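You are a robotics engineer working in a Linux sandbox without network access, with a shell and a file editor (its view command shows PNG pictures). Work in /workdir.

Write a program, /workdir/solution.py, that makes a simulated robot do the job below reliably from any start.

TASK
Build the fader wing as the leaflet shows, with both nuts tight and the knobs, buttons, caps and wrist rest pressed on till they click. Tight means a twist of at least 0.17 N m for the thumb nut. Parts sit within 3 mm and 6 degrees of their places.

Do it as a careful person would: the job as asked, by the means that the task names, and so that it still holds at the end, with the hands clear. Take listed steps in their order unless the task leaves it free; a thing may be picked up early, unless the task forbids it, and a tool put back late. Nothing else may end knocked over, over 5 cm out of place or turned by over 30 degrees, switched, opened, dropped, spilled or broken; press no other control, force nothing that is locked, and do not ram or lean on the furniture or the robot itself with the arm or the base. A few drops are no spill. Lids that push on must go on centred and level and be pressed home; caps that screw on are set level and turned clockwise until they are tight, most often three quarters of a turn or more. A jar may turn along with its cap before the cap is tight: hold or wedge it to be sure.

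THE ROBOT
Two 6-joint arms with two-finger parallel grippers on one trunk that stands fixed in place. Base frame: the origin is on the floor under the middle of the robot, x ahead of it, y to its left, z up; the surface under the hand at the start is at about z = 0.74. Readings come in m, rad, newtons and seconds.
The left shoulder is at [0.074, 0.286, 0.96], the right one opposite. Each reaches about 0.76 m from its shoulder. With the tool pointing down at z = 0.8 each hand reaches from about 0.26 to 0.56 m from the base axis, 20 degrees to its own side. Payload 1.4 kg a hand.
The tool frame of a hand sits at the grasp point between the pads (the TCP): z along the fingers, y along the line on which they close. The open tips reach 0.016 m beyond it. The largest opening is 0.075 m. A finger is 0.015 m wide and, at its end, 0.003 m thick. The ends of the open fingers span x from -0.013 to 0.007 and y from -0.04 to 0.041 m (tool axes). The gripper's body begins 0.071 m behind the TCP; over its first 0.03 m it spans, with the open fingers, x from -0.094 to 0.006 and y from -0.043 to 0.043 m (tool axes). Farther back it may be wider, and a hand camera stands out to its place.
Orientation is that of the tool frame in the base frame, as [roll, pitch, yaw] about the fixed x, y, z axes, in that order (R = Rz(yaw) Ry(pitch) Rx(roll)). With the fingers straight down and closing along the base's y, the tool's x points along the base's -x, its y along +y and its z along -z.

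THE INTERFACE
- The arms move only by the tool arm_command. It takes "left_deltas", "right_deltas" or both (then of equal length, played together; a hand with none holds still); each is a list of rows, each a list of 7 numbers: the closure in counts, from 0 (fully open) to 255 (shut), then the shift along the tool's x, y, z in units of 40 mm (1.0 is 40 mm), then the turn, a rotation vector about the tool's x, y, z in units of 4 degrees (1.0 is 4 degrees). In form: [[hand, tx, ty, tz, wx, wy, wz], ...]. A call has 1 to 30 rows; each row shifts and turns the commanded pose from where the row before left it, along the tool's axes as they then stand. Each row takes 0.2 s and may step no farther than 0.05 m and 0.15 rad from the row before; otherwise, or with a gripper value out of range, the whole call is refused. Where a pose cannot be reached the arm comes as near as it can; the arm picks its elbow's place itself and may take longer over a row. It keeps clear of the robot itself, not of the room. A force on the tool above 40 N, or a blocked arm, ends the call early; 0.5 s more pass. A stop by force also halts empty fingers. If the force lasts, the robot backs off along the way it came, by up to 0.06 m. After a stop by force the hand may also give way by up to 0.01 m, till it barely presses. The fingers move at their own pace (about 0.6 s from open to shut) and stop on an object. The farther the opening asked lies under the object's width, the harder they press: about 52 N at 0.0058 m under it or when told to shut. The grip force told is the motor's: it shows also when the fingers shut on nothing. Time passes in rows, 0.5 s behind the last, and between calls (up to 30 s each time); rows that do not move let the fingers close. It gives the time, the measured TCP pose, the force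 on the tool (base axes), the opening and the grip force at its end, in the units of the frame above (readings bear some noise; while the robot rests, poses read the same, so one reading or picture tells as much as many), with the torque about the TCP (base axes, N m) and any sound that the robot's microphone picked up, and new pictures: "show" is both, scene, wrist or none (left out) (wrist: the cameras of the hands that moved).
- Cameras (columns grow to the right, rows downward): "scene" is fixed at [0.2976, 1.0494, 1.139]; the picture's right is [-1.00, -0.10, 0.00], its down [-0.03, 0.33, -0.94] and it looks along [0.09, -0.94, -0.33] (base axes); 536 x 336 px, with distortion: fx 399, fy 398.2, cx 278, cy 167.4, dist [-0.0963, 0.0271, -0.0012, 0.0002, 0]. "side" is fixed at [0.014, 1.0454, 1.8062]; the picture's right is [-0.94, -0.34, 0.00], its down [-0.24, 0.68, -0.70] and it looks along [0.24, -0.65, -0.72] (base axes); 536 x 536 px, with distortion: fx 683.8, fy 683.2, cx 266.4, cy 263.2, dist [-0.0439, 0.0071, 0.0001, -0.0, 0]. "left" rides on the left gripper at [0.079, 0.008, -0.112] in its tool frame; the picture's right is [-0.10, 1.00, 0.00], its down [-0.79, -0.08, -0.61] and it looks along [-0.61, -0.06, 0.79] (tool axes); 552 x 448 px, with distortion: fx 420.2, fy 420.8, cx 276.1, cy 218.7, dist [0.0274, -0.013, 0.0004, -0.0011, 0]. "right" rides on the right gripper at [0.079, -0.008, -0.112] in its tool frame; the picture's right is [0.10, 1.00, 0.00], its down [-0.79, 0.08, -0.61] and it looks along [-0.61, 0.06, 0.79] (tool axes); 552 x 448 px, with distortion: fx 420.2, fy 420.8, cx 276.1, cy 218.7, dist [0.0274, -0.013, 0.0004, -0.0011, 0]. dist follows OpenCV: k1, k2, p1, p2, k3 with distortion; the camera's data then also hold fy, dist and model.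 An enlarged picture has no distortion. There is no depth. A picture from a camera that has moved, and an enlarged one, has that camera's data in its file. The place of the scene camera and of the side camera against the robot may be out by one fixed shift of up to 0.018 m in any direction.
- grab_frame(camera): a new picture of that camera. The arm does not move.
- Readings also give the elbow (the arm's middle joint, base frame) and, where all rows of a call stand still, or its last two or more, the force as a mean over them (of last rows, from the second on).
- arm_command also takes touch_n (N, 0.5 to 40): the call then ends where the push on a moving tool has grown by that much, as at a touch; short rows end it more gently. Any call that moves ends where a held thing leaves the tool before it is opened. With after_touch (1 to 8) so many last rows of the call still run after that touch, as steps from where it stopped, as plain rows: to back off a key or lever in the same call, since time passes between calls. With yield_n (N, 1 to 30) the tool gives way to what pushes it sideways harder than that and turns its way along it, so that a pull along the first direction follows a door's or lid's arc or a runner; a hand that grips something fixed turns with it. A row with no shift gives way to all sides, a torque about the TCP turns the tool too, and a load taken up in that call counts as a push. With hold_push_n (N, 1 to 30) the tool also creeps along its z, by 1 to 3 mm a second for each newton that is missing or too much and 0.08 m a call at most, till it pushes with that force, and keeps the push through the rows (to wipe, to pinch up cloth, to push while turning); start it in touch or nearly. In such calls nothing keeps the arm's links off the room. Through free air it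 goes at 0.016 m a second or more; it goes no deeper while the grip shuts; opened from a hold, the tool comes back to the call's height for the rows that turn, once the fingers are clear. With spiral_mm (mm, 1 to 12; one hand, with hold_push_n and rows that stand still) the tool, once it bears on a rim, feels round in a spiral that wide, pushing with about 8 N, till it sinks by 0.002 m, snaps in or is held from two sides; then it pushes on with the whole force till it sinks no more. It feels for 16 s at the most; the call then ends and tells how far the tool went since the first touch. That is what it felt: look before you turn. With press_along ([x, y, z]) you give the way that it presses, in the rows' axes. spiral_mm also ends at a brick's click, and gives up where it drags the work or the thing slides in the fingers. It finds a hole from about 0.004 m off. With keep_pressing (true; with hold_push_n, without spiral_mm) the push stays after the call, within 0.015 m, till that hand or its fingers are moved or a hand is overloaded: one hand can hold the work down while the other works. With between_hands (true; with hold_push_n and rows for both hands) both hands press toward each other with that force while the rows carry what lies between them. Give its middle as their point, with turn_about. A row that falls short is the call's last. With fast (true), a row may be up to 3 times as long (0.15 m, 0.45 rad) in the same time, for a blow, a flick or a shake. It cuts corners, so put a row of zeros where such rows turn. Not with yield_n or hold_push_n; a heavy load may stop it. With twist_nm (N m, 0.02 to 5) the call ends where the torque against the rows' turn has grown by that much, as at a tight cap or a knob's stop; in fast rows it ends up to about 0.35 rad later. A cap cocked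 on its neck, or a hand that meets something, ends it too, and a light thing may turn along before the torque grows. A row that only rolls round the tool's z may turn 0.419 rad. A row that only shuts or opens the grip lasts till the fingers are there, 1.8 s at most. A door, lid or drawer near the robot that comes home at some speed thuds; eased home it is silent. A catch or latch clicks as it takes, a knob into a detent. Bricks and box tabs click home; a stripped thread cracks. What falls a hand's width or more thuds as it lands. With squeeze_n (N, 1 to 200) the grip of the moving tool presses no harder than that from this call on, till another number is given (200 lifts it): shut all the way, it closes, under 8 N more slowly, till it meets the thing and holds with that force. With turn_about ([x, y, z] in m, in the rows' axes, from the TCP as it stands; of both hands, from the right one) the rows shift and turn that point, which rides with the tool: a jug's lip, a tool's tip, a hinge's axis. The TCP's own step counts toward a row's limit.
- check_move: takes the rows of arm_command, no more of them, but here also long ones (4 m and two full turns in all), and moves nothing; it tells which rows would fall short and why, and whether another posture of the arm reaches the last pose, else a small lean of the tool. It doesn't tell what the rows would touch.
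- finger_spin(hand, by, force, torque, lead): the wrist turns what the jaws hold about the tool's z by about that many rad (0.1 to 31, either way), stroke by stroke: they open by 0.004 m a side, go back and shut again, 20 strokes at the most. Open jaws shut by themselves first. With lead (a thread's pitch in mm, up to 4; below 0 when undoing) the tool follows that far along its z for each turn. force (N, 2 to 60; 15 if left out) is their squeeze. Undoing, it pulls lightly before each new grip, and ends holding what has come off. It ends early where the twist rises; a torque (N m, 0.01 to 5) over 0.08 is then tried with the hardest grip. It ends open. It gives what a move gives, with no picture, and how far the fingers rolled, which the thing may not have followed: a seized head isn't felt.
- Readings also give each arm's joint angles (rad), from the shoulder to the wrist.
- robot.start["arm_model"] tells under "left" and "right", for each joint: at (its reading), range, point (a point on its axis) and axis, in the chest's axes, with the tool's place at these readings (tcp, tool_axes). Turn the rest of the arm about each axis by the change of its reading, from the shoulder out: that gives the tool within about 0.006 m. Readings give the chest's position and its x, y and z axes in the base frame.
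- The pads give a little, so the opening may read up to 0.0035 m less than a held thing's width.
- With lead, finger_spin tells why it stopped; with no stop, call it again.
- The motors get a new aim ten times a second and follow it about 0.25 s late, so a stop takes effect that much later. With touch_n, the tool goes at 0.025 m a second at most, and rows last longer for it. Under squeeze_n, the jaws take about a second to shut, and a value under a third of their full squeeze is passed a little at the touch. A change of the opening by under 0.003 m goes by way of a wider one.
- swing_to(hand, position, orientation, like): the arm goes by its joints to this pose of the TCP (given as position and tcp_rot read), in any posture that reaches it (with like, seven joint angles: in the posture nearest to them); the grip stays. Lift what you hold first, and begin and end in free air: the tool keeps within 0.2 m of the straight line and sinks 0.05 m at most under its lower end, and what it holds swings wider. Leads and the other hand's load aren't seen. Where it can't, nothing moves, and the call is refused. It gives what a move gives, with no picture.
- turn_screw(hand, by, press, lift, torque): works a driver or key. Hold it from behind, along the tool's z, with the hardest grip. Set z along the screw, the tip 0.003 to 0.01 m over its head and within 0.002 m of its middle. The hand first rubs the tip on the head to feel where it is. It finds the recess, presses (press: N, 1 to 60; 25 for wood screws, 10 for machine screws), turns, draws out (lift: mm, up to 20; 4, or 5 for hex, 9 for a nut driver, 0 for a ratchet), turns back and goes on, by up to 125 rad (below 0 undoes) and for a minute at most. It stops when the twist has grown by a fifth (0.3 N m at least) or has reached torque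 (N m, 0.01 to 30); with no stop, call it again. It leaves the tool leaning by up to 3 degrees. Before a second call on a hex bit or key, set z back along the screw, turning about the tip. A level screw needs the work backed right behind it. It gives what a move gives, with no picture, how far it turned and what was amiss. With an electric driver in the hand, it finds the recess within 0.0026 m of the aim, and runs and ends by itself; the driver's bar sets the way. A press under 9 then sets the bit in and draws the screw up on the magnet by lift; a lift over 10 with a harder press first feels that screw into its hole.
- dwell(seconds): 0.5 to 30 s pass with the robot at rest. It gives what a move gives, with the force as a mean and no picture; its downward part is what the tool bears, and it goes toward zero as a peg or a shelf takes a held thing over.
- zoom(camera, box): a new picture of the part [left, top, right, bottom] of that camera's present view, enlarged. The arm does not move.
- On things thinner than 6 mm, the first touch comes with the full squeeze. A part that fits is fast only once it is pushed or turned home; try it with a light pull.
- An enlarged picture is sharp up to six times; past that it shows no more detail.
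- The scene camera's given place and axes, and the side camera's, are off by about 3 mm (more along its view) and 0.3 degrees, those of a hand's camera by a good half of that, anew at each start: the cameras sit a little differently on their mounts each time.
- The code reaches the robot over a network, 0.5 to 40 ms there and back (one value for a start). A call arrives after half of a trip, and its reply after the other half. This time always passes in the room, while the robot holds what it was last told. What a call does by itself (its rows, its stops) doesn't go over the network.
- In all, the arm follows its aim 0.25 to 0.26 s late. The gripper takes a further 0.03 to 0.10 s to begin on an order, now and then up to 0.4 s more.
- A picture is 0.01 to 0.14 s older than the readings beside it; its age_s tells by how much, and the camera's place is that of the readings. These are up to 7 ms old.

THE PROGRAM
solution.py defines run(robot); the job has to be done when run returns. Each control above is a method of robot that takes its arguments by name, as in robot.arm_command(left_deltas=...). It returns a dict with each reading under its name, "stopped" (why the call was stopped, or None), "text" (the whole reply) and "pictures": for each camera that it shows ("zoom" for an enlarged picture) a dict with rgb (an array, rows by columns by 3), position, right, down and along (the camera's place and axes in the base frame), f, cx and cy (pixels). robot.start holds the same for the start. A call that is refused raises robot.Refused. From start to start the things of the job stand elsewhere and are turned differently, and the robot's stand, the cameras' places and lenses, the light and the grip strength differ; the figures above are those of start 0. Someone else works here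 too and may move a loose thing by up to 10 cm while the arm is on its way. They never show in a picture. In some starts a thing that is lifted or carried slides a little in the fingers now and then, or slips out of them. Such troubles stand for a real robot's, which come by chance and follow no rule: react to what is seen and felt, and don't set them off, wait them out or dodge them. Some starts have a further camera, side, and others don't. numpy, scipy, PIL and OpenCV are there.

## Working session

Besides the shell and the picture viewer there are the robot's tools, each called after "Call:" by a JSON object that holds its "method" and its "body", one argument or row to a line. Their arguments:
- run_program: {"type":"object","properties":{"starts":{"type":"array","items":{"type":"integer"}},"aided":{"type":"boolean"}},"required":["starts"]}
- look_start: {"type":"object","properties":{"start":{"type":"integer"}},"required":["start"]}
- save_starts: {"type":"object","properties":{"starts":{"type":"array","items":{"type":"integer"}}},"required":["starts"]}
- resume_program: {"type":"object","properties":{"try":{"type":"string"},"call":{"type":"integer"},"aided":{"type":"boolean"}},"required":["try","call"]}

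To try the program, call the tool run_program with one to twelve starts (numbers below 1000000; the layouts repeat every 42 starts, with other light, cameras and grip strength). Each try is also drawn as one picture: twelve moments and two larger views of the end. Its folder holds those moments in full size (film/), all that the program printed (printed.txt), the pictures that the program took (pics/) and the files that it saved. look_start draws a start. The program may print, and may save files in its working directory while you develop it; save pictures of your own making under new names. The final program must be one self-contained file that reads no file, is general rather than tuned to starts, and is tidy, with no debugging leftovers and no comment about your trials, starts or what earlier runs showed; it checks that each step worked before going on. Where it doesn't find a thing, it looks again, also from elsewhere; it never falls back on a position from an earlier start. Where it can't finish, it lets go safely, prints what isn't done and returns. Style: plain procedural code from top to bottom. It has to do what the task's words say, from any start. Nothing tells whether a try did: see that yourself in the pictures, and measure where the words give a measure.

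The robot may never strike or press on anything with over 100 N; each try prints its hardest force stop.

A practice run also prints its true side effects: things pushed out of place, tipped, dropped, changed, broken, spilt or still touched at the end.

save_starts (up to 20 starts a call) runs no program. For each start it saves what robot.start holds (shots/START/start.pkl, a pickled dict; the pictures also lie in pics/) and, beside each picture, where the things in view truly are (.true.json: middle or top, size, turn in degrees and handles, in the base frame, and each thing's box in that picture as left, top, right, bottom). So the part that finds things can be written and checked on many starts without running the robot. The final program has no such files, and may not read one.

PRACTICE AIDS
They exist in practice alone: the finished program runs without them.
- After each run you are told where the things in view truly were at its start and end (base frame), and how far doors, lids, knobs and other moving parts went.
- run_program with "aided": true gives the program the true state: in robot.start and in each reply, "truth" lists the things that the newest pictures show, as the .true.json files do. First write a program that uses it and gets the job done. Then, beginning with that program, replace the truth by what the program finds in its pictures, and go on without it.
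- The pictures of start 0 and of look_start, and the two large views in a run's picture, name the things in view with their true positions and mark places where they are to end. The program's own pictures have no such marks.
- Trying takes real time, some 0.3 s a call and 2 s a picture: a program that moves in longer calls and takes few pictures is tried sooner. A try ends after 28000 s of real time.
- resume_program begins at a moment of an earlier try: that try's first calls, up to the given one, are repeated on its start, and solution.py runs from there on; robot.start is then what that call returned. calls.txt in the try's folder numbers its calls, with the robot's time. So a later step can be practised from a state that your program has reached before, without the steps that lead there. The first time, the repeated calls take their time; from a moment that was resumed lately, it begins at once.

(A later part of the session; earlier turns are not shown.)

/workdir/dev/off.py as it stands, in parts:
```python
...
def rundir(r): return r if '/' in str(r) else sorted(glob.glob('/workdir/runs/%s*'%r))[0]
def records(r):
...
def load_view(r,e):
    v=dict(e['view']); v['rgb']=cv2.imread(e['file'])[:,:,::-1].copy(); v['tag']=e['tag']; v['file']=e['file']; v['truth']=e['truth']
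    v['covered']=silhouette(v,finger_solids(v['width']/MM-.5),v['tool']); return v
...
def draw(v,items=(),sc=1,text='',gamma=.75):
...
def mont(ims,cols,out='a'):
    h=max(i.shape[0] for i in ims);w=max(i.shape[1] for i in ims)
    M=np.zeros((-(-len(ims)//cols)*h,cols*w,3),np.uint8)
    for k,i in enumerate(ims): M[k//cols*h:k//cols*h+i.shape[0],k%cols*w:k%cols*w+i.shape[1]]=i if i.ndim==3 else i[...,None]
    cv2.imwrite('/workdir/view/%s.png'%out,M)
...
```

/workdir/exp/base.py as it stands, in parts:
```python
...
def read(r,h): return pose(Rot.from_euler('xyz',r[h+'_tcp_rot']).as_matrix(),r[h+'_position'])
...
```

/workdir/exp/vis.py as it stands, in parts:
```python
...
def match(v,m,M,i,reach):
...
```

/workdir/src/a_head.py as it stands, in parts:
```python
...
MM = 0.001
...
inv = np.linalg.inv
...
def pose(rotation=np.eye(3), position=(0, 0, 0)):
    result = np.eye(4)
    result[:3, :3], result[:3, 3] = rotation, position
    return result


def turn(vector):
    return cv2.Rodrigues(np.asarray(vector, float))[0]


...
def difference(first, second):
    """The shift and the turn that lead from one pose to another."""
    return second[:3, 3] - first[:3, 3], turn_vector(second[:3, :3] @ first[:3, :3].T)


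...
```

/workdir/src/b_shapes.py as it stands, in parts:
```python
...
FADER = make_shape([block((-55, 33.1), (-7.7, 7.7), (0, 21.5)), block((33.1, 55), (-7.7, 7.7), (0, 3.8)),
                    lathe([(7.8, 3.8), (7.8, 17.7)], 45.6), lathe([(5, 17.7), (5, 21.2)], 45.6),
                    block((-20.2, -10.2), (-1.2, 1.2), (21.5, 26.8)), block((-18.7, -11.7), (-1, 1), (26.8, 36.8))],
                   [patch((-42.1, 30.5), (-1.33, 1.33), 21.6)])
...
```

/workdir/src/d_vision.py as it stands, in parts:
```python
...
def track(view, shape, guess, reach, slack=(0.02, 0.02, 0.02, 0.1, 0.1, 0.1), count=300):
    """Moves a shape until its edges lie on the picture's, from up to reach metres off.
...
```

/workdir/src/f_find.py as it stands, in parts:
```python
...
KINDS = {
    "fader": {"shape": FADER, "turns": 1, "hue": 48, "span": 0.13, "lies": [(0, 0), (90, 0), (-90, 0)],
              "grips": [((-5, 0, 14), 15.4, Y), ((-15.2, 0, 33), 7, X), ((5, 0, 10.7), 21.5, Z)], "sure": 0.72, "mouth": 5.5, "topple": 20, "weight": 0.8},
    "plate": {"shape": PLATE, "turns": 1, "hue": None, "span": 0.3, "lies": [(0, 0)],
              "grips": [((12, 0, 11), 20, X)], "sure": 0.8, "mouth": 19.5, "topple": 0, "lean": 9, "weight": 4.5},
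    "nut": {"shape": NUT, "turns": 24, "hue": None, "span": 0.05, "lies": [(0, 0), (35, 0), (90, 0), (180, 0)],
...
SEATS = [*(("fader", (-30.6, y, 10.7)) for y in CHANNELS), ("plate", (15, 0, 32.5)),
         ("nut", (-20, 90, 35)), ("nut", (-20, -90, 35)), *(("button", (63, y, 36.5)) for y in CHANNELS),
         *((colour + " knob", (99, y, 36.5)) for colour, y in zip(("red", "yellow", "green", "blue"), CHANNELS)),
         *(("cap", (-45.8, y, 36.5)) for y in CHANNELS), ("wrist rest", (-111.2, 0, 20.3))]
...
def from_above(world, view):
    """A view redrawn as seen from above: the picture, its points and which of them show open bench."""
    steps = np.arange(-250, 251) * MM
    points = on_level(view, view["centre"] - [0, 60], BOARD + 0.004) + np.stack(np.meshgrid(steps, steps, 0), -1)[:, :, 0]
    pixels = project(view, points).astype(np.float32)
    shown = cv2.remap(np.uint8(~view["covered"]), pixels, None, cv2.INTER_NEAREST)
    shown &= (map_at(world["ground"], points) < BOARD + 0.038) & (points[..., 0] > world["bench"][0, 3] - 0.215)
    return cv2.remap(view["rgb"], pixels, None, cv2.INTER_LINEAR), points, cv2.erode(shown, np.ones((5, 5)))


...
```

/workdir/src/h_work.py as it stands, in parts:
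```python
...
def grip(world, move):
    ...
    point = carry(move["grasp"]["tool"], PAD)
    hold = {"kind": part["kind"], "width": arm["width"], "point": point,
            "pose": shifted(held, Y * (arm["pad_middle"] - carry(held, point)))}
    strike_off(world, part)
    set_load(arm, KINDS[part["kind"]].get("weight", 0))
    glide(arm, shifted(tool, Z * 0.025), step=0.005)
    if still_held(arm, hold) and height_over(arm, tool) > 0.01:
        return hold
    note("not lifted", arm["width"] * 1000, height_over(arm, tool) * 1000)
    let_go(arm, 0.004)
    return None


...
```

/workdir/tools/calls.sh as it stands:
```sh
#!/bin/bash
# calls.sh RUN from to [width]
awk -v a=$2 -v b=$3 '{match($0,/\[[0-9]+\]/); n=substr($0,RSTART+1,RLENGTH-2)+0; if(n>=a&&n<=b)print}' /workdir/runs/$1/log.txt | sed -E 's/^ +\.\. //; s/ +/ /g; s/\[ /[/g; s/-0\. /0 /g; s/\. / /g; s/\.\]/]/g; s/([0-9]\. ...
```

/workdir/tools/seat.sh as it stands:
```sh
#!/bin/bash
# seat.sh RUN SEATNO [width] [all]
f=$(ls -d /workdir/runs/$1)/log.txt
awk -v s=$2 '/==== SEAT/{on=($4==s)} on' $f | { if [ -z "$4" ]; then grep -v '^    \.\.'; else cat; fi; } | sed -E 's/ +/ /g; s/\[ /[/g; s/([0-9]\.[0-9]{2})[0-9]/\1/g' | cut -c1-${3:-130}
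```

```bash
cd /workdir && cat > tools/sum.py <<'E'
#!/usr/bin/env python3
# sum.py RUN : calls per seat (moves/dips)
import sys,re,glob
for d in sorted(glob.glob('/workdir/runs/%s_start*'%sys.argv[1]),key=lambda d:int(d.split('start')[1])):
    L=open(d+'/log.txt').read().split('\n'); out=[]; cur=None
    for l in L:
        m=re.match(r'\[(\d+)\] (.*)',l)
        if not m: continue
        n,t=int(m[1]),m[2]
        if t.startswith('==== SEAT'):
            cur=dict(n=n,i=t.split()[2],k=t.split()[3][0],m=0,d=0,x=''); out.append(cur); last=t
        elif cur:
            cur['e']=n; cur['m']+=t.startswith('MOVE'); cur['d']+=t.startswith('dipped')
            for key,ch in(('FAILED','F'),('CRASH','C'),('not lifted','s'),('from above','^'),('no move','N'),('STOPPED','T')):
                if t.startswith(key): cur['x']+=ch
            if t.startswith('survey') and 'v' not in cur['x']: cur['x']+='v'
    print(d.split('start')[1],'setup',out[0]['n'] if out else '?',' '.join('%s%s:%d%s'%(c['k'],c['i'],c.get('e',c['n'])-c['n'],'(m%dd%d%s)'%(c['m'],c['d'],c['x']) if c['m']>2 or c['d']!=1 or c['x'] else '') for c in out if len(sys.argv)<3 or c['m']>2 or c['d']!=1 or c['x']),'|',re.sub(r'\.\d+','',' '.join(last.split()[-8:])))
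E
chmod +x tools/sum.py; tools/sum.py 022; for k in 0 9; do echo == $k; for s in 0 1 2 3; do tools/seat.sh 022_start$k $s | grep -E "dipped|wiggled|felt|inspect|off"; done; done
```

```text
0 setup 195 f0:51(m1d2) f1:109(m2d4) f2:75(m2d2) f3:74(m3d1) p4:309(m8d8F) | t 937 cpu 46 wall 858 MB 181
1 setup 237 f0:55(m1d2) f1:32 f2:72(m2d2) f3:61 p4:49 n5:143 n6:202(m3d1v) b7:32 b8:54 b9:76(m2d2) b10:58 r11:65 y12:57 g13:65 b14:65 c15:38 c16:61 c17:69 c18:48(m8d0F) w19:201(m3d2v) | t 2561 cpu 111 wall 2443 MB 229
3 setup 265 f0:33 f1:50(m1d2) f2:73(m2d2) f3:62 p4:116(m3d3) n5:150 n6:171 b7:25 b8:40 b9:197(m4d5^) b10:49 r11:61(m3d1) y12:56 g13:36 b14:38 c15:37 c16:46 c17:415(m6d1vF) c18:498(m2d1NvNF) w19:0(m0d0T) | t 3908 cpu 328 wall 3656 MB 227
4 setup 230 f0:65(m1d2) f1:66 f2:57 f3:54 p4:34 n5:139 n6:191 b7:30 b8:52 b9:70(m2d2) b10:67(m3d1v) r11:33 y12:65 g13:73(m3d1) b14:30 c15:43(m1d1^) c16:63 c17:56 c18:70 w19:41(m1d1^) | t 2582 cpu 101 wall 2455 MB 229
7 setup 227 f0:35 f1:77(m1d3) f2:38 f3:70(m2d2) p4:44 n5:244 n6:210(m3d1v) b7:387(m4d17) b8:184(m3d6) b9:188(m4d7) b10:0(m0d0T) | t 3182 cpu 98 wall 3681 MB 198
9 setup 207 f0:31 f1:44(m1d2) f2:82(m2d2) f3:103(m3d2) p4:872(m2d1vF) | t 795 cpu 60 wall 740 MB 180
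10 setup 191 f0:38 f1:202(m2d10) f2:60 f3:70 p4:36 n5:148 n6:142 b7:63 b8:63 b9:68(m3d1v) b10:54 r11:70(m3d1) y12:64 g13:36 b14:33 c15:31 c16:52 c17:39 c18:46 w19:39(m1d1^) | t 2733 cpu 102 wall 2684 MB 212
14 setup 226 f0:65(m1d3) f1:69(m2d2) f2:90(m2d2) f3:67 p4:34 n5:216 n6:177 b7:37 b8:34 b9:115(m2d4) b10:74(m3d1v) r11:29 y12:34 g13:60 b14:61 c15:78(m3d1v) c16:62 c17:49 c18:53 w19:59(m2d1^) | t 2801 cpu 113 wall 2687 MB 238
== 0
[229] dipped 0 [0.7 0.1 6.6 8.8 13.8 0.7]
[230] wiggled [0.6 -0.7 5.1 4.7 9.7 -5.2] 
[231] wiggled [0.3 -0.4 3.8 4.8 7.4 -10.2] 
[232] wiggled [0.6 0.3 2.8 4.7 7.5 -8.9] 
[240] dipped 1 [1.3 1.1 2.7 4.7 13. 3. ]
[241] wiggled [1.2 0.3 1.1 3.9 7.3 -3.1] 
[242] wiggled [1.4 0.2 0.7 3.9 4.3 1. ] 
[246] inspect 0.91 [0.1 0. 0.3 1.7 2.8 2.7]
[246] off [0.2 0.2 0.5] True
[301] dipped 0 [-0.8 0.6 4.5 -0.3 18.4 2.1]
[302] wiggled [-0.3 0.2 4.6 -3. 17.5 0.2] 
[303] wiggled [-0.4 0.2 4.5 -4.8 17.4 -2.8] 
[304] wiggled [-0.6 0.2 4.5 -5. 17.4 -0.6] 
[314] dipped 1 [-0.8 -0.2 4.7 2.6 21. 0.2]
[315] wiggled [-0.6 -1. 4.5 1.8 17. -5.2] 
[316] wiggled [-0.6 -0.6 4.4 -0.3 17. -5.4] 
[317] wiggled [-0.8 -0.3 4.4 -2.4 19. -5.6] 
[319] felt [0. -1.4 2.3 20.2 29.8 -6. ] 
[329] dipped 2 [-0.4 0.9 4.1 -0.7 20.1 3.4]
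[330] wiggled [-0.5 -0. 4.4 0.3 16.4 0.2] 
[331] wiggled [-0.6 -0.3 4.2 -0.6 17.4 -2.5] 
[332] wiggled [-1.1 -0.5 4.2 -1.6 18.3 -3.7] 
[334] felt [0.2 -0.2 2.4 16.2 35. -2. ] 
[343] dipped 3 [-0.7 0.9 4.2 0.6 20. 0.8]
[344] wiggled [-0.6 0.4 4.3 -0.1 18.1 -0.2] 
[345] wiggled [-0.7 0.4 4.3 -2.9 18. -4.3] 
[346] wiggled [-1.1 0.2 4.1 -4.1 20. -2.2] 
[348] felt [-0.6 -0.7 2.3 16.2 41.5 -4.3] 
[349] wiggled [-1.4 -1. 3.4 3.4 20. -5.1] 
[350] wiggled [-1.5 -0.8 3.3 1. 20. -4.6] 
[351] wiggled [-1.7 -0.7 3.3 -0.2 22. -4.2] 
[355] inspect 0.85 [-0.2 -0.1 1.7 0.3 -2.9 4.4]
[355] off [0.3 0.4 1.8] True
[410] dipped 0 [-0.9 0.1 5. 8.1 16.2 0.7]
[411] wiggled [-0.4 0. 4.9 2.5 14. -2.4] 
[412] wiggled [-0.9 -0.7 4.8 2.6 14. -5.9] 
[413] wiggled [-1. -0.2 4.7 -0.8 16. -2.2] 
[420] dipped 1 [-1.2 -1.3 4.6 4.2 12. -1.5]
[421] wiggled [-0.8 -1.3 4.6 2.5 12.6 -3.5] 
[422] wiggled [-1. -1.2 4.6 0.3 12.6 -5.5] 
[423] wiggled [-0.9 -0.9 4.5 -1.8 14.5 -4.6] 
[425] felt [1.2 -1.6 -0.4 18.9 -28.5 -4.3] 
[426] wiggled [1.8 -1.1 -0. 2.4 -15. -3.1] 
[430] inspect 0.92 [0.2 -0.1 0.1 6.5 -7.7 0.3]
[430] off [0.2 0.4 0.6] True
[498] dipped 0 [0.3 0.2 4.6 4. 14.1 -0.1]
[499] wiggled [2. 0.5 2.1 -1.1 1.1 2.2] 
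[500] wiggled [1. -1.3 0.3 -0.9 -1. -3.6] 
[504] inspect 0.90 [0.1 -0. 0.1 -3.9 -6.2 0.8]
[504] off [0.1 0.1 0.5] True
== 9
[232] dipped 0 [0.7 -0.2 2.7 -2.9 10.9 0.6]
[233] wiggled [1. -0.8 0.8 -2. 4.1 -3.8] 
[234] wiggled [1.3 -0.5 0.2 -0.8 3.5 -2.1] 
[238] inspect 0.94 [0.1 -0.1 0.1 -8.5 -7.1 -1.1]
[238] off [0.1 0.3 0.6] True
[264] dipped 0 [3.1 -0.2 6.8 10.7 -4.3 1.8]
[265] wiggled [3.6 -0.7 7.2 6.9 -5.4 -1.2] 
[266] wiggled [3.7 -1.8 7.2 5. -6.4 -6.9] 
[267] wiggled [4. -0.8 7. 6.6 -8.4 -10.7] 
[276] dipped 1 [0.2 1. 2.8 -3.4 10. 3.4]
[277] wiggled [0.3 -1. 1.3 -3.5 7.1 -1.5] 
[278] wiggled [0.6 -1.4 1. -1.1 5.2 -1.5] 
[282] inspect 0.91 [0.1 -0.3 -0. -7.8 -8.4 0.4]
[282] off [0.2 0.3 0.5] True
[339] dipped 0 [0.1 0.4 3.6 1. 15.8 -0.3]
[340] wiggled [0.8 0.2 3.3 -1.8 11.7 -3.3] 
[341] wiggled [0.2 -0.6 3.1 -1.7 11.7 -3.3] 
[342] wiggled [-0. -0.3 3.2 -3.9 12.7 -2.5] 
[352] dipped 1 [-0.9 0.2 3.2 -1.3 11.1 -1.1]
[353] wiggled [-0.8 -0.4 3.1 -1.6 9.9 -4. ] 
[354] wiggled [-1. -0.6 3. -3.8 9.9 -4.9] 
[355] wiggled [-1.2 -0.5 2.9 -3.8 11.9 -3.7] 
[357] felt [-1.1 -0.8 1.5 4.6 22.5 -4.7] 
[358] wiggled [-1. -0.4 1.6 1.7 16.7 -1.8] 
[359] wiggled [-1.5 -1. 1.5 1.6 16.7 -5.1] 
[360] wiggled [-1.7 -0.7 1.4 -1.8 18.8 -4. ] 
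[364] inspect 0.83 [-0.3 -0.2 0.2 2.5 -17. -0.7]
[364] off [0.9 0.3 1.1] True
[441] dipped 0 [-0.9 1.3 3.6 -4.4 12.5 3.5]
[442] wiggled [-0.5 0.7 3.8 -3.1 11.2 1.2] 
[443] wiggled [-1.2 -0.2 3.7 -3.2 11.2 -6.9] 
[444] wiggled [-1.5 1.2 3.5 -5.3 15.1 -0.8] 
[455] dipped 1 [-0.6 0.6 3.3 -2.3 12. 3.4]
[456] wiggled [-0.4 -1.5 3.4 -2.3 9.8 -7.5] 
[457] wiggled [-0.4 -1.3 3.4 -3.4 10.8 -8. ] 
[458] wiggled [-1.2 -1.4 3.3 -3.3 12.8 -4.9] 
[460] felt [0.7 -1.3 1.7 -1.2 37.2 -7.1] 
[461] wiggled [0.1 -1. 2.7 -5.5 14.8 -4.5] 
[462] wiggled [-0.4 -1.3 2.7 -5.5 14.8 -6.2] 
[463] wiggled [-0.4 -0.6 2.6 -6.6 14.8 -7.2] 
[467] inspect 0.86 [-0. -0.3 -1.1 -0.5 19.6 1.3]
[467] off [0.7 0.4 2.2] True
```

```bash
cd /workdir && cat dev/show.py | head -30; tools/calls.sh 022_start0 284 301 110 | grep -vE "nudge|renewed|board"; python3 dev/show.py 2 1 022_0:355,246 022_9:467,364
```

```text
# show.py RUN cols scale n1 n2 ...   draws views (by call number) with fits
exec(open('/workdir/dev/off.py').read())
def shape_of(e):
    if e['name']=='assembly': return assembly_shape({'fitted':e['fitted']})
    if e['name'].startswith('stem'): return STEMS[e['name'].split()[1]]
    return KINDS[e['name']]['shape']
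def shown(run,ns,sc,plain=False):
    R=records(run); out=[]; V=[e for e in R if e['kind']=='view']
    for n in ns:
        near=min(abs(e['n']-n) for e in V)
        for e in [e for e in V if abs(e['n']-n)==near][:1]:
            v=load_view(run,e); items=[]; txt=run.split('start')[1]+' '+e['tag']
            for f in R:
                if f['kind'] in('fit','part') and f['view']==e['n']:
                    T=f['pose'] if 'camera' not in f else v['camera']@inv(f['camera'])@f['pose']
                    items.append((shape_of(f),T)); txt+=' %.2f'%f['score']
            out.append(draw(v,[] if plain else items,sc,txt))
    return out
if __name__=='__main__':
    cols,sc=int(sys.argv[1]),float(sys.argv[2]); ims=[]
    for a in sys.argv[3:]:
        run,ns=a.split(':')[:2]; run=run.replace('_','_start'); ims+=shown(run,[int(n) for n in ns.split(',')],sc,a.endswith(':p'))
    mont(ims,cols)
[286] locate fader 0.98 [1.3 1.3 -0.6 0.1 0.1 1.1] tilt 0
[286] sag 0.64
[288] line_up [0.6 -1.2 -2.6 1.3] [2 2.3]
[289] line_up [-1.3 -0.6 1.2 -3 ] [1.7 -0.4]
[290] line_up [-0.8 -0.7 0.8 -3 ] [4.3 -6.2]
[291] grip 1.32 opening 33.40 width 15.20 15.40
[295] chassis 0.82 [0.8 -1.4 -0.1 -0.6 -0.8 -2.5]
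[296] held 0.86 [-0.4 -0.5 0 1.8 -3.6 0.5] width 15.20
[297] line_up [1.8 -1.2 -2.2 -2 ] [3 0.7]
[298] line_up [-0.2 0.7 0.2 -3.9] [10.2 -0.5]
[299] chassis 0.85 [-0.3 0.4 0 -0.9 1.2 1.1]
[299] line_up [-0.5 1.2 -0.1 -2.8] [9.4 0.6]
[300] line_up [-0.1 -0.3 -0.1 0.6] [2.1 -1.3]
[301] dipped 0 [-0.8 0.6 4.5 -0.3 18.4 2.1]
```

View /workdir/view/a.png

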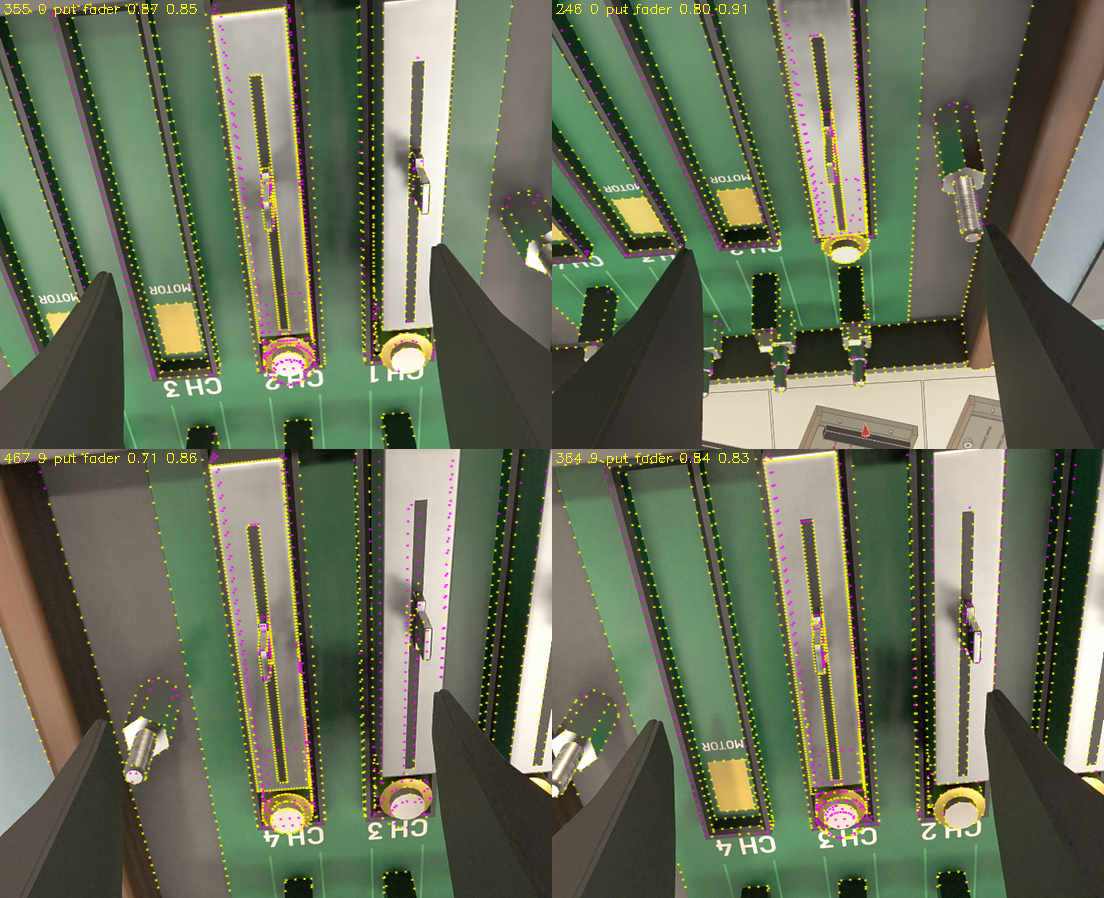

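```bash
cd /workdir && cat dev/off.py | cut -c1-200 | head -50; cat > dev/t_fad.py <<'E'
exec(open('/workdir/dev/off.py').read())
for run in sys.argv[1:]:
    R=records(run); V={e['n']:e for e in R if e['kind']=='view'}
    for f in R:
        if f['kind']=='fit' and f['name']=='fader' and f['tag'].startswith('put'):
            v=load_view(run,V[f['view']]); A=[a for a in R if a['kind']=='fit' and a['name']=='assembly' and a['view']==f['view']][-1]
            seat=A['pose']@pose(position=np.array(SEATS[len(A['fitted'])][1])*MM); s=''
            for x,z,p in((0,0,0),(-2,2.75,.05),(2,2.75,-.05),(0,5.5,0)):
                T,sc=track(v,FADER,seat@pose(turn(Y*p),(x*MM,0,z*MM)),.002,(.002,.001,.002,.03,.02,.02),1500)
                d=np.r_[difference(seat,T)]*1000; s+=' %.2f %s'%(sc,d[[0,2,3,4]])
            print(run[4:],f['view'],s.replace('  ',' ').replace('  ',' '))
E
python3 dev/t_fad.py 022_start0 022_start9
```

```text
# offline helpers: exec(open('/workdir/dev/off.py').read())
import os
os.environ['OMP_NUM_THREADS']=os.environ['OPENBLAS_NUM_THREADS']='1'
import glob,pickle,sys,time,json
for _f in sorted(glob.glob('/workdir/src/*.py'))+['/workdir/dev/hooks.py']: exec(compile(open(_f).read(),_f,'exec'))
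def note(*a,level=1):
    if level<=VERB: print(*['%.3f'%x if isinstance(x,float) else x for x in a])
def keep(*a,**k): pass
VERB=0
def rundir(r): return r if '/' in str(r) else sorted(glob.glob('/workdir/runs/%s*'%r))[0]
def records(r):
    out=[]
    with open(rundir(r)+'/log.pkl','rb') as f:
        while True:
            try: out.append(pickle.load(f))
            except (EOFError,pickle.UnpicklingError): break
    F=sorted(glob.glob(rundir(r)+'/pics/*_zoom.png'),key=lambda f:int(os.path.basename(f).split('_')[0])); V=[e for e in out if e['kind']=='view']
    for e,f in zip(V,F[-len(V):] if len(F)>len(V)+1 else F): e['file']=f
    return out
def load_view(r,e):
    v=dict(e['view']); v['rgb']=cv2.imread(e['file'])[:,:,::-1].copy(); v['tag']=e['tag']; v['file']=e['file']; v['truth']=e['truth']
    v['covered']=silhouette(v,finger_solids(v['width']/MM-.5),v['tool']); return v
def views(r,tag=''): return [load_view(r,e) for e in records(r) if e['kind']=='view' and tag in e['tag']]
def draw(v,items=(),sc=1,text='',gamma=.75):
    im=cv2.resize((255*(v['rgb'][:,:,::-1]/255.)**gamma).astype(np.uint8),None,fx=sc,fy=sc,interpolation=cv2.INTER_CUBIC if sc>=1 else cv2.INTER_AREA)
    for shape,T in items:
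        P,W=outline(v,shape,T,1500)
        if not len(P): continue
        P=carry(T,P); a,g,w=find_edges(v,P,W@T[:3,:3].T,2)
        for u,dd,ww in zip(project(v,P),g,w): cv2.circle(im,tuple(((u+.5)*sc*16-8).astype(int)),8,(0,255,255) if ww>0 and abs(dd)<1.2 else (255,0,255),-1,cv2.LINE_AA,4)
    cv2.putText(im,'%s %s'%(v.get('n',''),text),(3,13),cv2.FONT_HERSHEY_SIMPLEX,.45,(0,255,255),1)
    return im
def mont(ims,cols,out='a'):
    h=max(i.shape[0] for i in ims);w=max(i.shape[1] for i in ims)
    M=np.zeros((-(-len(ims)//cols)*h,cols*w,3),np.uint8)
    for k,i in enumerate(ims): M[k//cols*h:k//cols*h+i.shape[0],k%cols*w:k%cols*w+i.shape[1]]=i if i.ndim==3 else i[...,None]
    cv2.imwrite('/workdir/view/%s.png'%out,M)
def fitparams(fn,P,V,fixed=(),reaches=(8,6,4,3,2.5,2.5),slack=(.02,.02,.02,.1,.1,.1),hold=.5):
    names=[k for k in P if k not in fixed]
    for reach in reaches:
        So,Ma=fn(P); m=make_shape(So,Ma); V0=np.vstack(list(So)+list(Ma)); D=[]
        for k in names:
            So,Ma=fn({**P,k:P[k]+.01}); D.append((np.vstack(list(So)+list(Ma))-V0)/.01*MM)
        D=np.stack(D,2); A=np.eye(len(names))*hold*reach**2; b=np.zeros(len(names)); sc=[]
        for v in V:
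            d=norm(v['T'][:3,3]-v['camera'][:3,3])/v['f']
            v['T'],s=track(v,m,v['T'],(reach+2)*d,slack,1000); sc.append(s); T=v['T']
            Q,W=outline(v,m,T,2000); e,f=v['dev_edge']; Q=carry(T,Q)
            a,g,w=find_edges(v,Q,W@T[:3,:3].T,reach); G=pixel_rates(v,Q,a); W=np.sqrt(w/(1+(g/(reach*.4))**2)**2)
            Dp=D[m['index'][e,0]]*f[:,None,None]+D[m['index'][e,1]]*(1-f[:,None,None])
start0 246  0.90 [ 0.9 -0.6 2. -9.7] 0.80 [-0.6 1.5 8.4 32.6] 0.82 [ 3.5 0.4 2.9 -56.6] 0.58 [ 1.7 3.2 -0.3 -3.3]
start0 355  0.92 [-1.4 0.6 1.5 39.3] 0.93 [-2.3 1.9 -2.1 56.1] 0.83 [ 0.7 3.3 -2.8 -41.3] 0.79 [ -0.4 4. -20. -11.5]
start0 430  0.93 [ 1.8 -1.7 -5.4 -9.3] 0.87 [ 0.2 0.6 -10.5 24.1] 0.85 [ 2.9 -0.7 -6.9 -52.2] 0.85 [ 1.5 1.4 -21. -19.4]
start0 504  0.91 [ 1.5 -1.5 -1.8 -6.8] 0.89 [ 0. 0.7 -21.3 26.7] 0.84 [ 2.6 -0.4 -22.4 -49. ] 0.83 [ 1.5 1.3 -23.7 -21.7]
start9 238  0.94 [ 1.3 -0.9 -6.6 -11.7] 0.87 [-0.4 1.1 -9. 17.6] 0.83 [ 3.7 0.6 -9. -63.9] 0.49 [ 1.4 4.1 -5.1 -14.9]
start9 282  0.92 [ 0.9 -0.6 -8.1 -11.2] 0.80 [-0.8 1.6 -7.9 31.3] 0.77 [ 3.8 1.1 -12. -68.2] 0.62 [ 1.5 3.7 -19. -6.1]
start9 364  0.83 [-1.6 1.7 -2.3 -4.1] 0.82 [-2.4 2.1 -3.9 20.6] 0.75 [ 1.8 2.7 -4.4 -36.9] 0.73 [ 1.4 2.6 -18.2 1.2]
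start9 467  0.86 [-0.6 -0.2 -7.5 33.2] 0.86 [ -1.4 1.1 -11.7 51.2] 0.79 [ 1.3 3.2 -12.4 -49.3] 0.77 [ 0.2 3.7 -21.4 -14.1]
```

```bash
cd /workdir; tools/seat.sh 022_start7 7 100 | grep -E "MOVE|grip|held|stem|dipped|felt|pressed|aside" | head -48
```

```text
[945] MOVE button left seat_goals 0.16 [262.2 299.2 740.1] z [-0. -0. -1.]
[953] grip 0.49 opening 34.00 width 15.40 16.00
[959] held 0.97 [2. -0.4 -6.6 13.5 1047.6 1.6] width 15.40
[959] stem 0.79 [0.2 0.1 0. ]
[969] dipped 0 [1. -0.8 13.1 -19.4 0.5 2.2]
[975] held 0.76 [-0.1 0. 0.1 1.8 -2.5 3.6] width 15.40
[975] stem 0.00 [0. 0. 0.]
[985] dipped 1 [1.8 -0.6 12.9 -19.1 3.7 -3.2]
[991] felt [-4.1 -0.8 14.5 -9. 7. 25.3] 
[994] held 0.76 [-0.4 0.1 0.5 2. -9.3 4.8] width 15.40
[994] stem 0.62 [0. 0.2 0. ]
[1004] dipped 2 [3.9 -1.9 12.5 -14.8 -9.6 1.8]
[1009] felt [-0. -3.9 8. -41.6 -22.3 -4.5] 
[1012] held 0.82 [0.1 -0.1 -0.2 -0.6 2.8 0.9] width 15.40
[1012] stem 0.59 [-0. -0. -0.]
[1022] dipped 3 [2.4 -2.4 13.2 -12.2 5.4 -8.4]
[1026] !! arm_command {'stopped': 'stopped in row 4 (left hand): it sank and bears again, or is held
[1028] felt [-4.7 -6.9 7.1 -49.2 5.5 -42.8] 
[1031] held 0.78 [0.1 0. -0.1 -1. 7.4 -0.5] width 15.40
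[1031] stem 0.60 [-0. 0.1 0. ]
[1040] dipped 4 [2.9 -3.8 14.9 -7.6 7.8 -6.3]
[1046] felt [-1.7 -2.4 11.9 -29.3 26.6 21.8] 
[1048] held 0.80 [-2.4 0.5 0.4 -5.7 -1262.6 -20.1] width 15.40
[1048] aside inf [264.1 299.1 740.1] tilt 0
[1052] held 0.80 [0.1 -0.4 -0. 1. 1.3 2.3] width 15.40
[1058] MOVE button left seat_goals 0.17 [264.1 299.1 740.1] z [-0. -0. -1.]
[1067] grip 1.08 opening 34.00 width 15.40 16.00
[1073] held 0.94 [-1.6 -0.1 -6. -2.6 556.7 5.9] width 15.40
[1073] stem 0.81 [0.1 0.2 0. ]
[1084] dipped 0 [0.4 -0.2 8. -1.8 6.4 -2.7]
[1090] held 0.81 [0.7 0.3 1.2 10.8 -755.2 -3. ] width 15.40
[1090] stem 0.81 [0.1 -0.5 -0. ]
[1106] dipped 1 [2.3 -1. 10.5 6. 0.2 3.8]
[1111] felt [-0.2 -0.2 10.3 11. -47.9 5.1] 
[1114] held 0.78 [-0. -0.4 0. 1.7 -1.4 2.8] width 15.40
[1114] stem 0.00 [0. 0. 0.]
[1129] dipped 2 [1.2 1. 9.9 2.7 3.9 2.2]
[1134] felt [-0. 1.9 4.1 15.6 -40.1 20. ] 
[1137] held 0.80 [0. -0. -0. -3.7 2.7 -4.9] width 15.40
[1137] stem 0.87 [0. 0.5 0. ]
[1148] dipped 3 [1.3 -1.6 10.1 -9.2 3.1 3.2]
[1153] felt [-0.5 0.9 4.2 7.2 -39.2 12.2] 
[1156] held 0.78 [0. 0.2 -0. -11.6 2.1 -3.4] width 15.40
[1156] stem 0.73 [0. 0.2 0. ]
[1162] dipped 4 [1. 0.3 8.7 -4.5 7.9 0.6]
[1167] felt [0.1 1.2 4.5 3. -39.4 7.9] 
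[1169] held 0.79 [-0. -0.1 0. 9.3 -0.8 1.5] width 15.40
[1169] aside inf [261.5 296.8 740.1] tilt 0
```

```bash
cd /workdir && tools/seat.sh 022_start1 18 110 | head -12; echo; tools/seat.sh 022_start3 17 110 | grep -vE "survey|fit " | head -24; echo; tools/seat.sh 022_start3 18 110 | grep -vE "survey|fit " | head -14
```

```text
[1491] ==== SEAT 18 cap t 2549.30 cpu 103.36 wall 2381.39 MB 229
[1491] MOVE cap right board_goals 5.43 [274.7 -120.1 746.5] z [-0.2 0. -1. ]
[1497] locate cap 0.96 [1.7 1.3 0.7 0. 0.3 0.4] tilt 89
[1497] sag -0.69
[1501] grip 1.21 opening 42.00 width 23.30 24.00
[1503] held 0.96 [-0.3 -0. -0.3 7.3 20.9 -4.8] width 23.30
[1503] aside 4.31 [331.5 6.1 755.6] tilt 89
[1506] held 0.97 [0. -0.1 0.1 -4.8 -1.4 6.6] width 23.30
[1510] MOVE cap right board_goals 3.07 [331.5 6.1 755.5] z [0.2 -0. -1. ]
[1515] locate cap 0.99 [-0.7 -0.3 1.5 -0. -0.2 -5.4] tilt 90
[1515] sag -1.53
[1521] grip 0.95 opening 42.00 width 23.10 24.00

[1505] ==== SEAT 17 cap t 2569.10 cpu 129.01 wall 2521.50 MB 227
[1505] MOVE cap left seat_goals 1.29 [275. -197.4 740. ] z [-0.1 -0.4 -0.9]
[1509] locate cap 1.11 [-2.5 -1.2 0.2 -0. 0. -0.4] tilt 0
[1509] sag -0.19
[1514] grip 0.98 opening 42.00 width 23.20 24.00
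[1519] chassis 0.71 [-0.4 -0. 1.4 1.2 -1.2 5.1]
[1520] held 0.92 [5.1 0.1 -12.5 32.3 1238.6 65.6] width 23.20
[1520] stem 0.63 [0.6 -0.3 0. ]
[1521] !! arm_command {'left hand out of reach, approached as far as the arm can': 'row 22 (row 22: joint 6 at
[1526] chassis 0.00 [0. 0. 0. 0. 0. 0.]
[1527] chassis 0.73 [-21.1 -18.9 19.8 -119.3 -65. 22.5]
[1528] chassis 0.34 [61.8 64.1 15.7 -178.2 -33.7 98.4]
[1532] dipped 0 [19.8 16.3 32.9 196.3 442.8 24. ]
[1533] !! arm_command {'stopped': 'stopped in row 30 (left hand): the force on the tool passed its limit at 40
[1533] wiggled [113.8 56.9 91.5 593.8 -2328.8 341. ] 
[1534] !! arm_command {'left hand out of reach, approached as far as the arm can': 'row 1 (row 1: joint 5 at i
[1534] wiggled [113.9 57. 92.2 596.1 -2340.6 340. ] 
[1535] !! arm_command {'left hand out of reach, approached as far as the arm can': 'row 1 (row 1: joint 5 at i
[1535] wiggled [113.6 56.8 92.4 592.9 -2341.5 340.5] 
[1536] !! arm_command {'left hand out of reach, approached as far as the arm can': 'row 1 (row 1: joint 5 at i
[1537] chassis 0.22 [1.3 0.9 0.9 -0.3 -0.1 -3.4]
[1538] chassis 0.71 [-19. -13. 11.7 -60.8 9.6 217.7]
[1539] chassis 0.71 [-9.3 -57. -11.1 -46.1 -12.9 235.5]
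[1540] held 0.96 [-0.5 0.4 2.2 -24.8 -265.9 -30.4] width 23.20

[1920] ==== SEAT 18 cap t 3250.40 cpu 213.51 wall 3063.77 MB 227
[1920] MOVE cap left seat_goals 0.01 [314.9 556.2 749. ] z [-0. 0. -1.]
[1924] locate cap 1.16 [1. 0.4 0.4 0.2 0. 3.2] tilt 0
[1924] sag -0.44
[1928] grip 0.70 opening 31.00 width 12.40 13.00
[1932] chassis 0.11 [0.2 -0.5 0.8 -0.2 0. 3.1]
[1933] chassis 0.47 [-32.8 -13.5 -8.3 -40.4 107.9 94.3]
[1934] chassis 0.63 [-59.2 55.8 10.2 -19.8 42. 141.8]
[1935] held 0.98 [0.1 -0.1 -0.7 0.4 -11.2 6.2] width 12.40
[1935] aside 0.18 [315.8 553.3 749. ] tilt 0
[1938] held 0.95 [0. 0.1 -0.1 3.3 0.3 -2.6] width 12.40
[1942] MOVE cap left seat_goals 0.00 [315.8 553.3 749. ] z [0. -0. -1.]
[1946] locate cap 1.20 [-0.1 0. 0.5 0.3 0.1 14.6] tilt 0
[1946] sag -0.48
```

```bash
cd /workdir && python3 dev/show.py 3 0.6 022_7:949,959,1048,1073,1090 022_3:1520; grep -hE "  held" runs/022_start*/log.txt | tr -d '[]' | awk '{s=$8<0?-$8:$8; z=$6<0?-$6:$6; n++; if(s>150||z>3)b++} END{print n,b}'; for k in 0 1 3 4 7 9 10 14; do echo -n "$k: "; grep -E "\] grip|  held|MOVE" runs/022_start$k/log.txt | tr -d '[]' | awk '$2=="MOVE"{k=$3} $2=="grip"{f=1} $2=="held"&&f{f=0; s=$8<0?-$8:$8; z=$6<0?-$6:$6; if(s>120||z>2.5) printf "%s %s(%s,%s,%s) ",$1,k,$4,$6,$8}'; echo; done
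```

```text
361 20
0: 455 fader(-0.6,-6.6,-3.1) 
1: 1523 cap(-0.6,-10.5,1286.3) 1702 wrist(-6.5,-5.,124.9) 
3: 1011 button(-9.2,-2.7,-1288.6) 1520 cap(5.1,-12.5,1238.6) 1868 cap(2.7,3.8,-433.) 
4: 431 fader(2.,-3.3,13.4) 1270 cap(-4.2,-0.,-180.1) 
7: 392 fader(2.8,-4.1,-6.1) 959 button(2.,-6.6,1047.6) 1073 button(-1.6,-6.,556.7) 
9: 483 plate(0.8,4.1,-18.4) 
10: 
14: 
```

View /workdir/view/a.png

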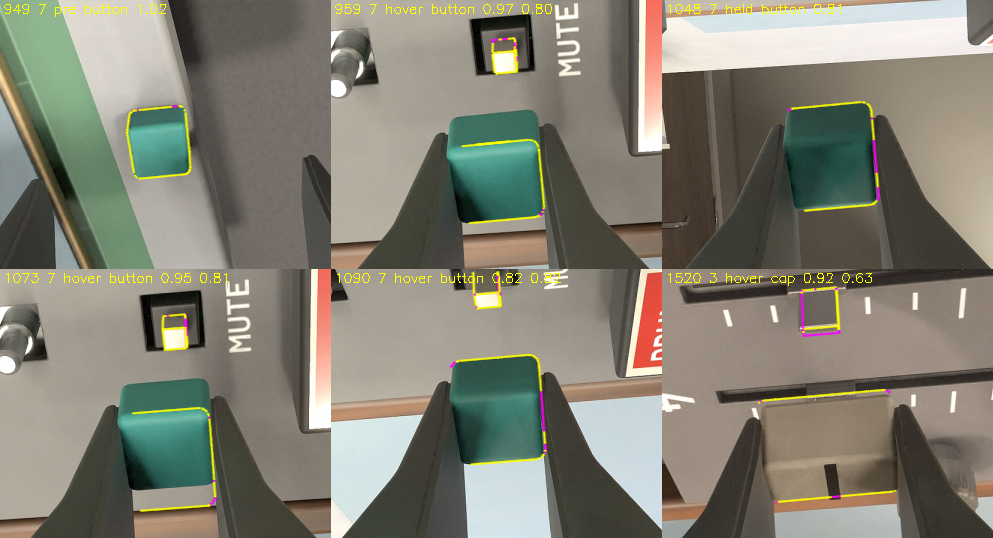

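```bash
cd /workdir && cat > dev/t_held.py <<'E'
exec(open('/workdir/dev/off.py').read())
import re
def cases(run):
    R=records(run); V={e['n']:e for e in R if e['kind']=='view'}; F={f['view']:f for f in R if f['kind']=='fit' and f['name'] in KINDS}; first=False
    for l in open(rundir(run)+'/log.txt'):
        if '] grip' in l: first=True
        m=re.match(r'\[(\d+)\]   held (\S+) \[(.*)\]',l)
        if m:
            n=int(m[1]); d=np.array(m[3].split(),float)/1000; e=V[n]; T=inv(e['view']['tool'])@F[n]['pose']
            yield n,F[n]['name'],e,pose(turn(-d[3:])@T[:3,:3],T[:3,3]-d[:3]),d,float(m[2]),first; first=False
if __name__=='__main__':
  ims=[]; S={}
  for run in sorted(glob.glob('/workdir/runs/%s_start*'%sys.argv[1])):
    for n,kind,e,H,d,sc,first in cases(run):
        if not first: continue
        v=load_view(run,e); shape=KINDS[kind]['shape']; B=v['tool']@H
        T,s=track(v,shape,B,.002,(0.002, 0.002, 0.0006, 0.03, 0.03, 0.03),800); dd=np.r_[difference(H,inv(v['tool'])@T)]*1000
        S.setdefault(kind.split()[-1],[]).append(np.r_[s*100,dd])
        if s<.75: print(run[-7:],n,kind,'%.2f'%s,dd[[0,1,2,4]],'->',sc,(d*1000)[[0,2,4]]); ims.append(draw(v,[(shape,T)],.45,run[-2:]))
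  for k,a in S.items(): a=np.array(a); print(k,len(a),np.median(a,0),a.std(0))
  mont(ims[:20],5)
E
python3 dev/t_held.py 022
```

```text
_start0 455 fader 0.63 [-0.8 -0.  -0.3 -7.1] -> 0.828 [-0.6 -6.6 -3.1]
_start1 518 nut 0.74 [-0.1  0.1 -0.6 -6. ] -> 0.824 [-0.1 -0.6 -6.1]
_start1 1026 button 0.68 [ 0.1 -0.1  1.  -9.8] -> 0.75 [-0.   1.1 -9.6]
_start1 1523 cap 0.50 [-0.3 -0.4 -0.1 -0.3] -> 0.972 [  -0.6  -10.5 1286.3]
_start1 1702 wrist rest 0.58 [ 0.1 -1.3 -0.   5.3] -> 0.774 [ -6.5  -5.  124.9]
start10 612 nut 0.74 [ 0.   0.2 -0.2 -0.4] -> 0.818 [ 0.  -0.2 -0.5]
start10 759 nut 0.75 [-0.4  0.  -0.4 -6.1] -> 0.75 [-0.4 -0.4 -6.1]
start14 303 fader 0.68 [-1.6  0.9  0.5 -4.3] -> 0.846 [-3.   1.7  2.4]
start14 1506 cap 0.34 [-0.2  0.   0.1 -3.4] -> 0.994 [-1.6 -1.1 -5.3]
_start3 436 fader 0.74 [ -0.2   0.2  -0.4 -14.7] -> 0.81 [ -0.2  -0.4 -14.8]
_start3 544 plate 0.72 [-0.4  0.  -1.  -6.1] -> 0.956 [-1.8 -0.5  1.2]
_start3 768 nut 0.73 [-0.7 -0.1  0.6 25.5] -> 0.818 [-0.7  0.6 25.5]
_start3 1011 button 0.52 [-1.7  0.   0.2 -4.7] -> 1.0 [   -9.2    -2.7 -1288.6]
_start3 1520 cap 0.48 [ 1.  -0.  -0.4 -2.2] -> 0.921 [   5.1  -12.5 1238.6]
_start3 1868 cap 0.55 [ 0.1  0.8 -0.1  0.5] -> 0.897 [   2.7    3.8 -433. ]
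_start4 431 fader 0.73 [-0.2 -0.1 -0.2 -2.5] -> 0.821 [ 2.  -3.3 13.4]
_start4 685 nut 0.74 [-0.1  0.   0.   8.4] -> 0.829 [-0.1  0.   8.7]
_start4 1270 cap 0.31 [-1.3 -0.1  0.6  1.5] -> 0.902 [  -4.2   -0.  -180.1]
_start7 392 fader 0.74 [ -0.3   0.5  -0.4 -21.2] -> 0.835 [ 2.8 -4.1 -6.1]
_start7 959 button 0.31 [ 0.1 -0.2  0.  -0.2] -> 0.975 [   2.    -6.6 1047.6]
_start7 1073 button 0.29 [-0.9 -0.1 -0.   1.5] -> 0.948 [ -1.6  -6.  556.7]
_start9 483 plate 0.59 [ -1.    1.    0.7 -16.4] -> 0.969 [  0.8   4.1 -18.4]
fader 51 [84.5 -0.7 -0.  -0.1  1.7 -2.1  0.4] [5.4 0.6 0.5 0.4 9.2 6.8 4.6]
plate 17 [93.8 -0.4  0.  -0.1 -1.4  1.   0.8] [9.8 0.8 0.2 0.4 6.7 5.5 2.6]
nut 22 [78.  -0.1  0.  -0.2  2.   2.2 -0. ] [3.3 0.5 0.1 0.3 8.4 7.4 2. ]
button 46 [94.2 -0.2  0.  -0.2  1.7  3.6  1.6] [15.9  0.8  0.1  0.4  6.1 11.4  8.6]
knob 34 [92.2 -0.4 -0.  -0.6 -0.2 11.5 -0.2] [7.1 0.6 0.1 0.4 7.7 7.6 2. ]
cap 35 [91.3 -0.2  0.  -0.3 -1.6 -2.7 -2.8] [18.   0.9  0.2  0.4  8.3 13.9  8.4]
rest 7 [97.5 -0.  -0.1 -0.1 -1.4  0.6 -0.2] [14.1  0.3  0.8  0.2  2.7  6.7  6.4]
```

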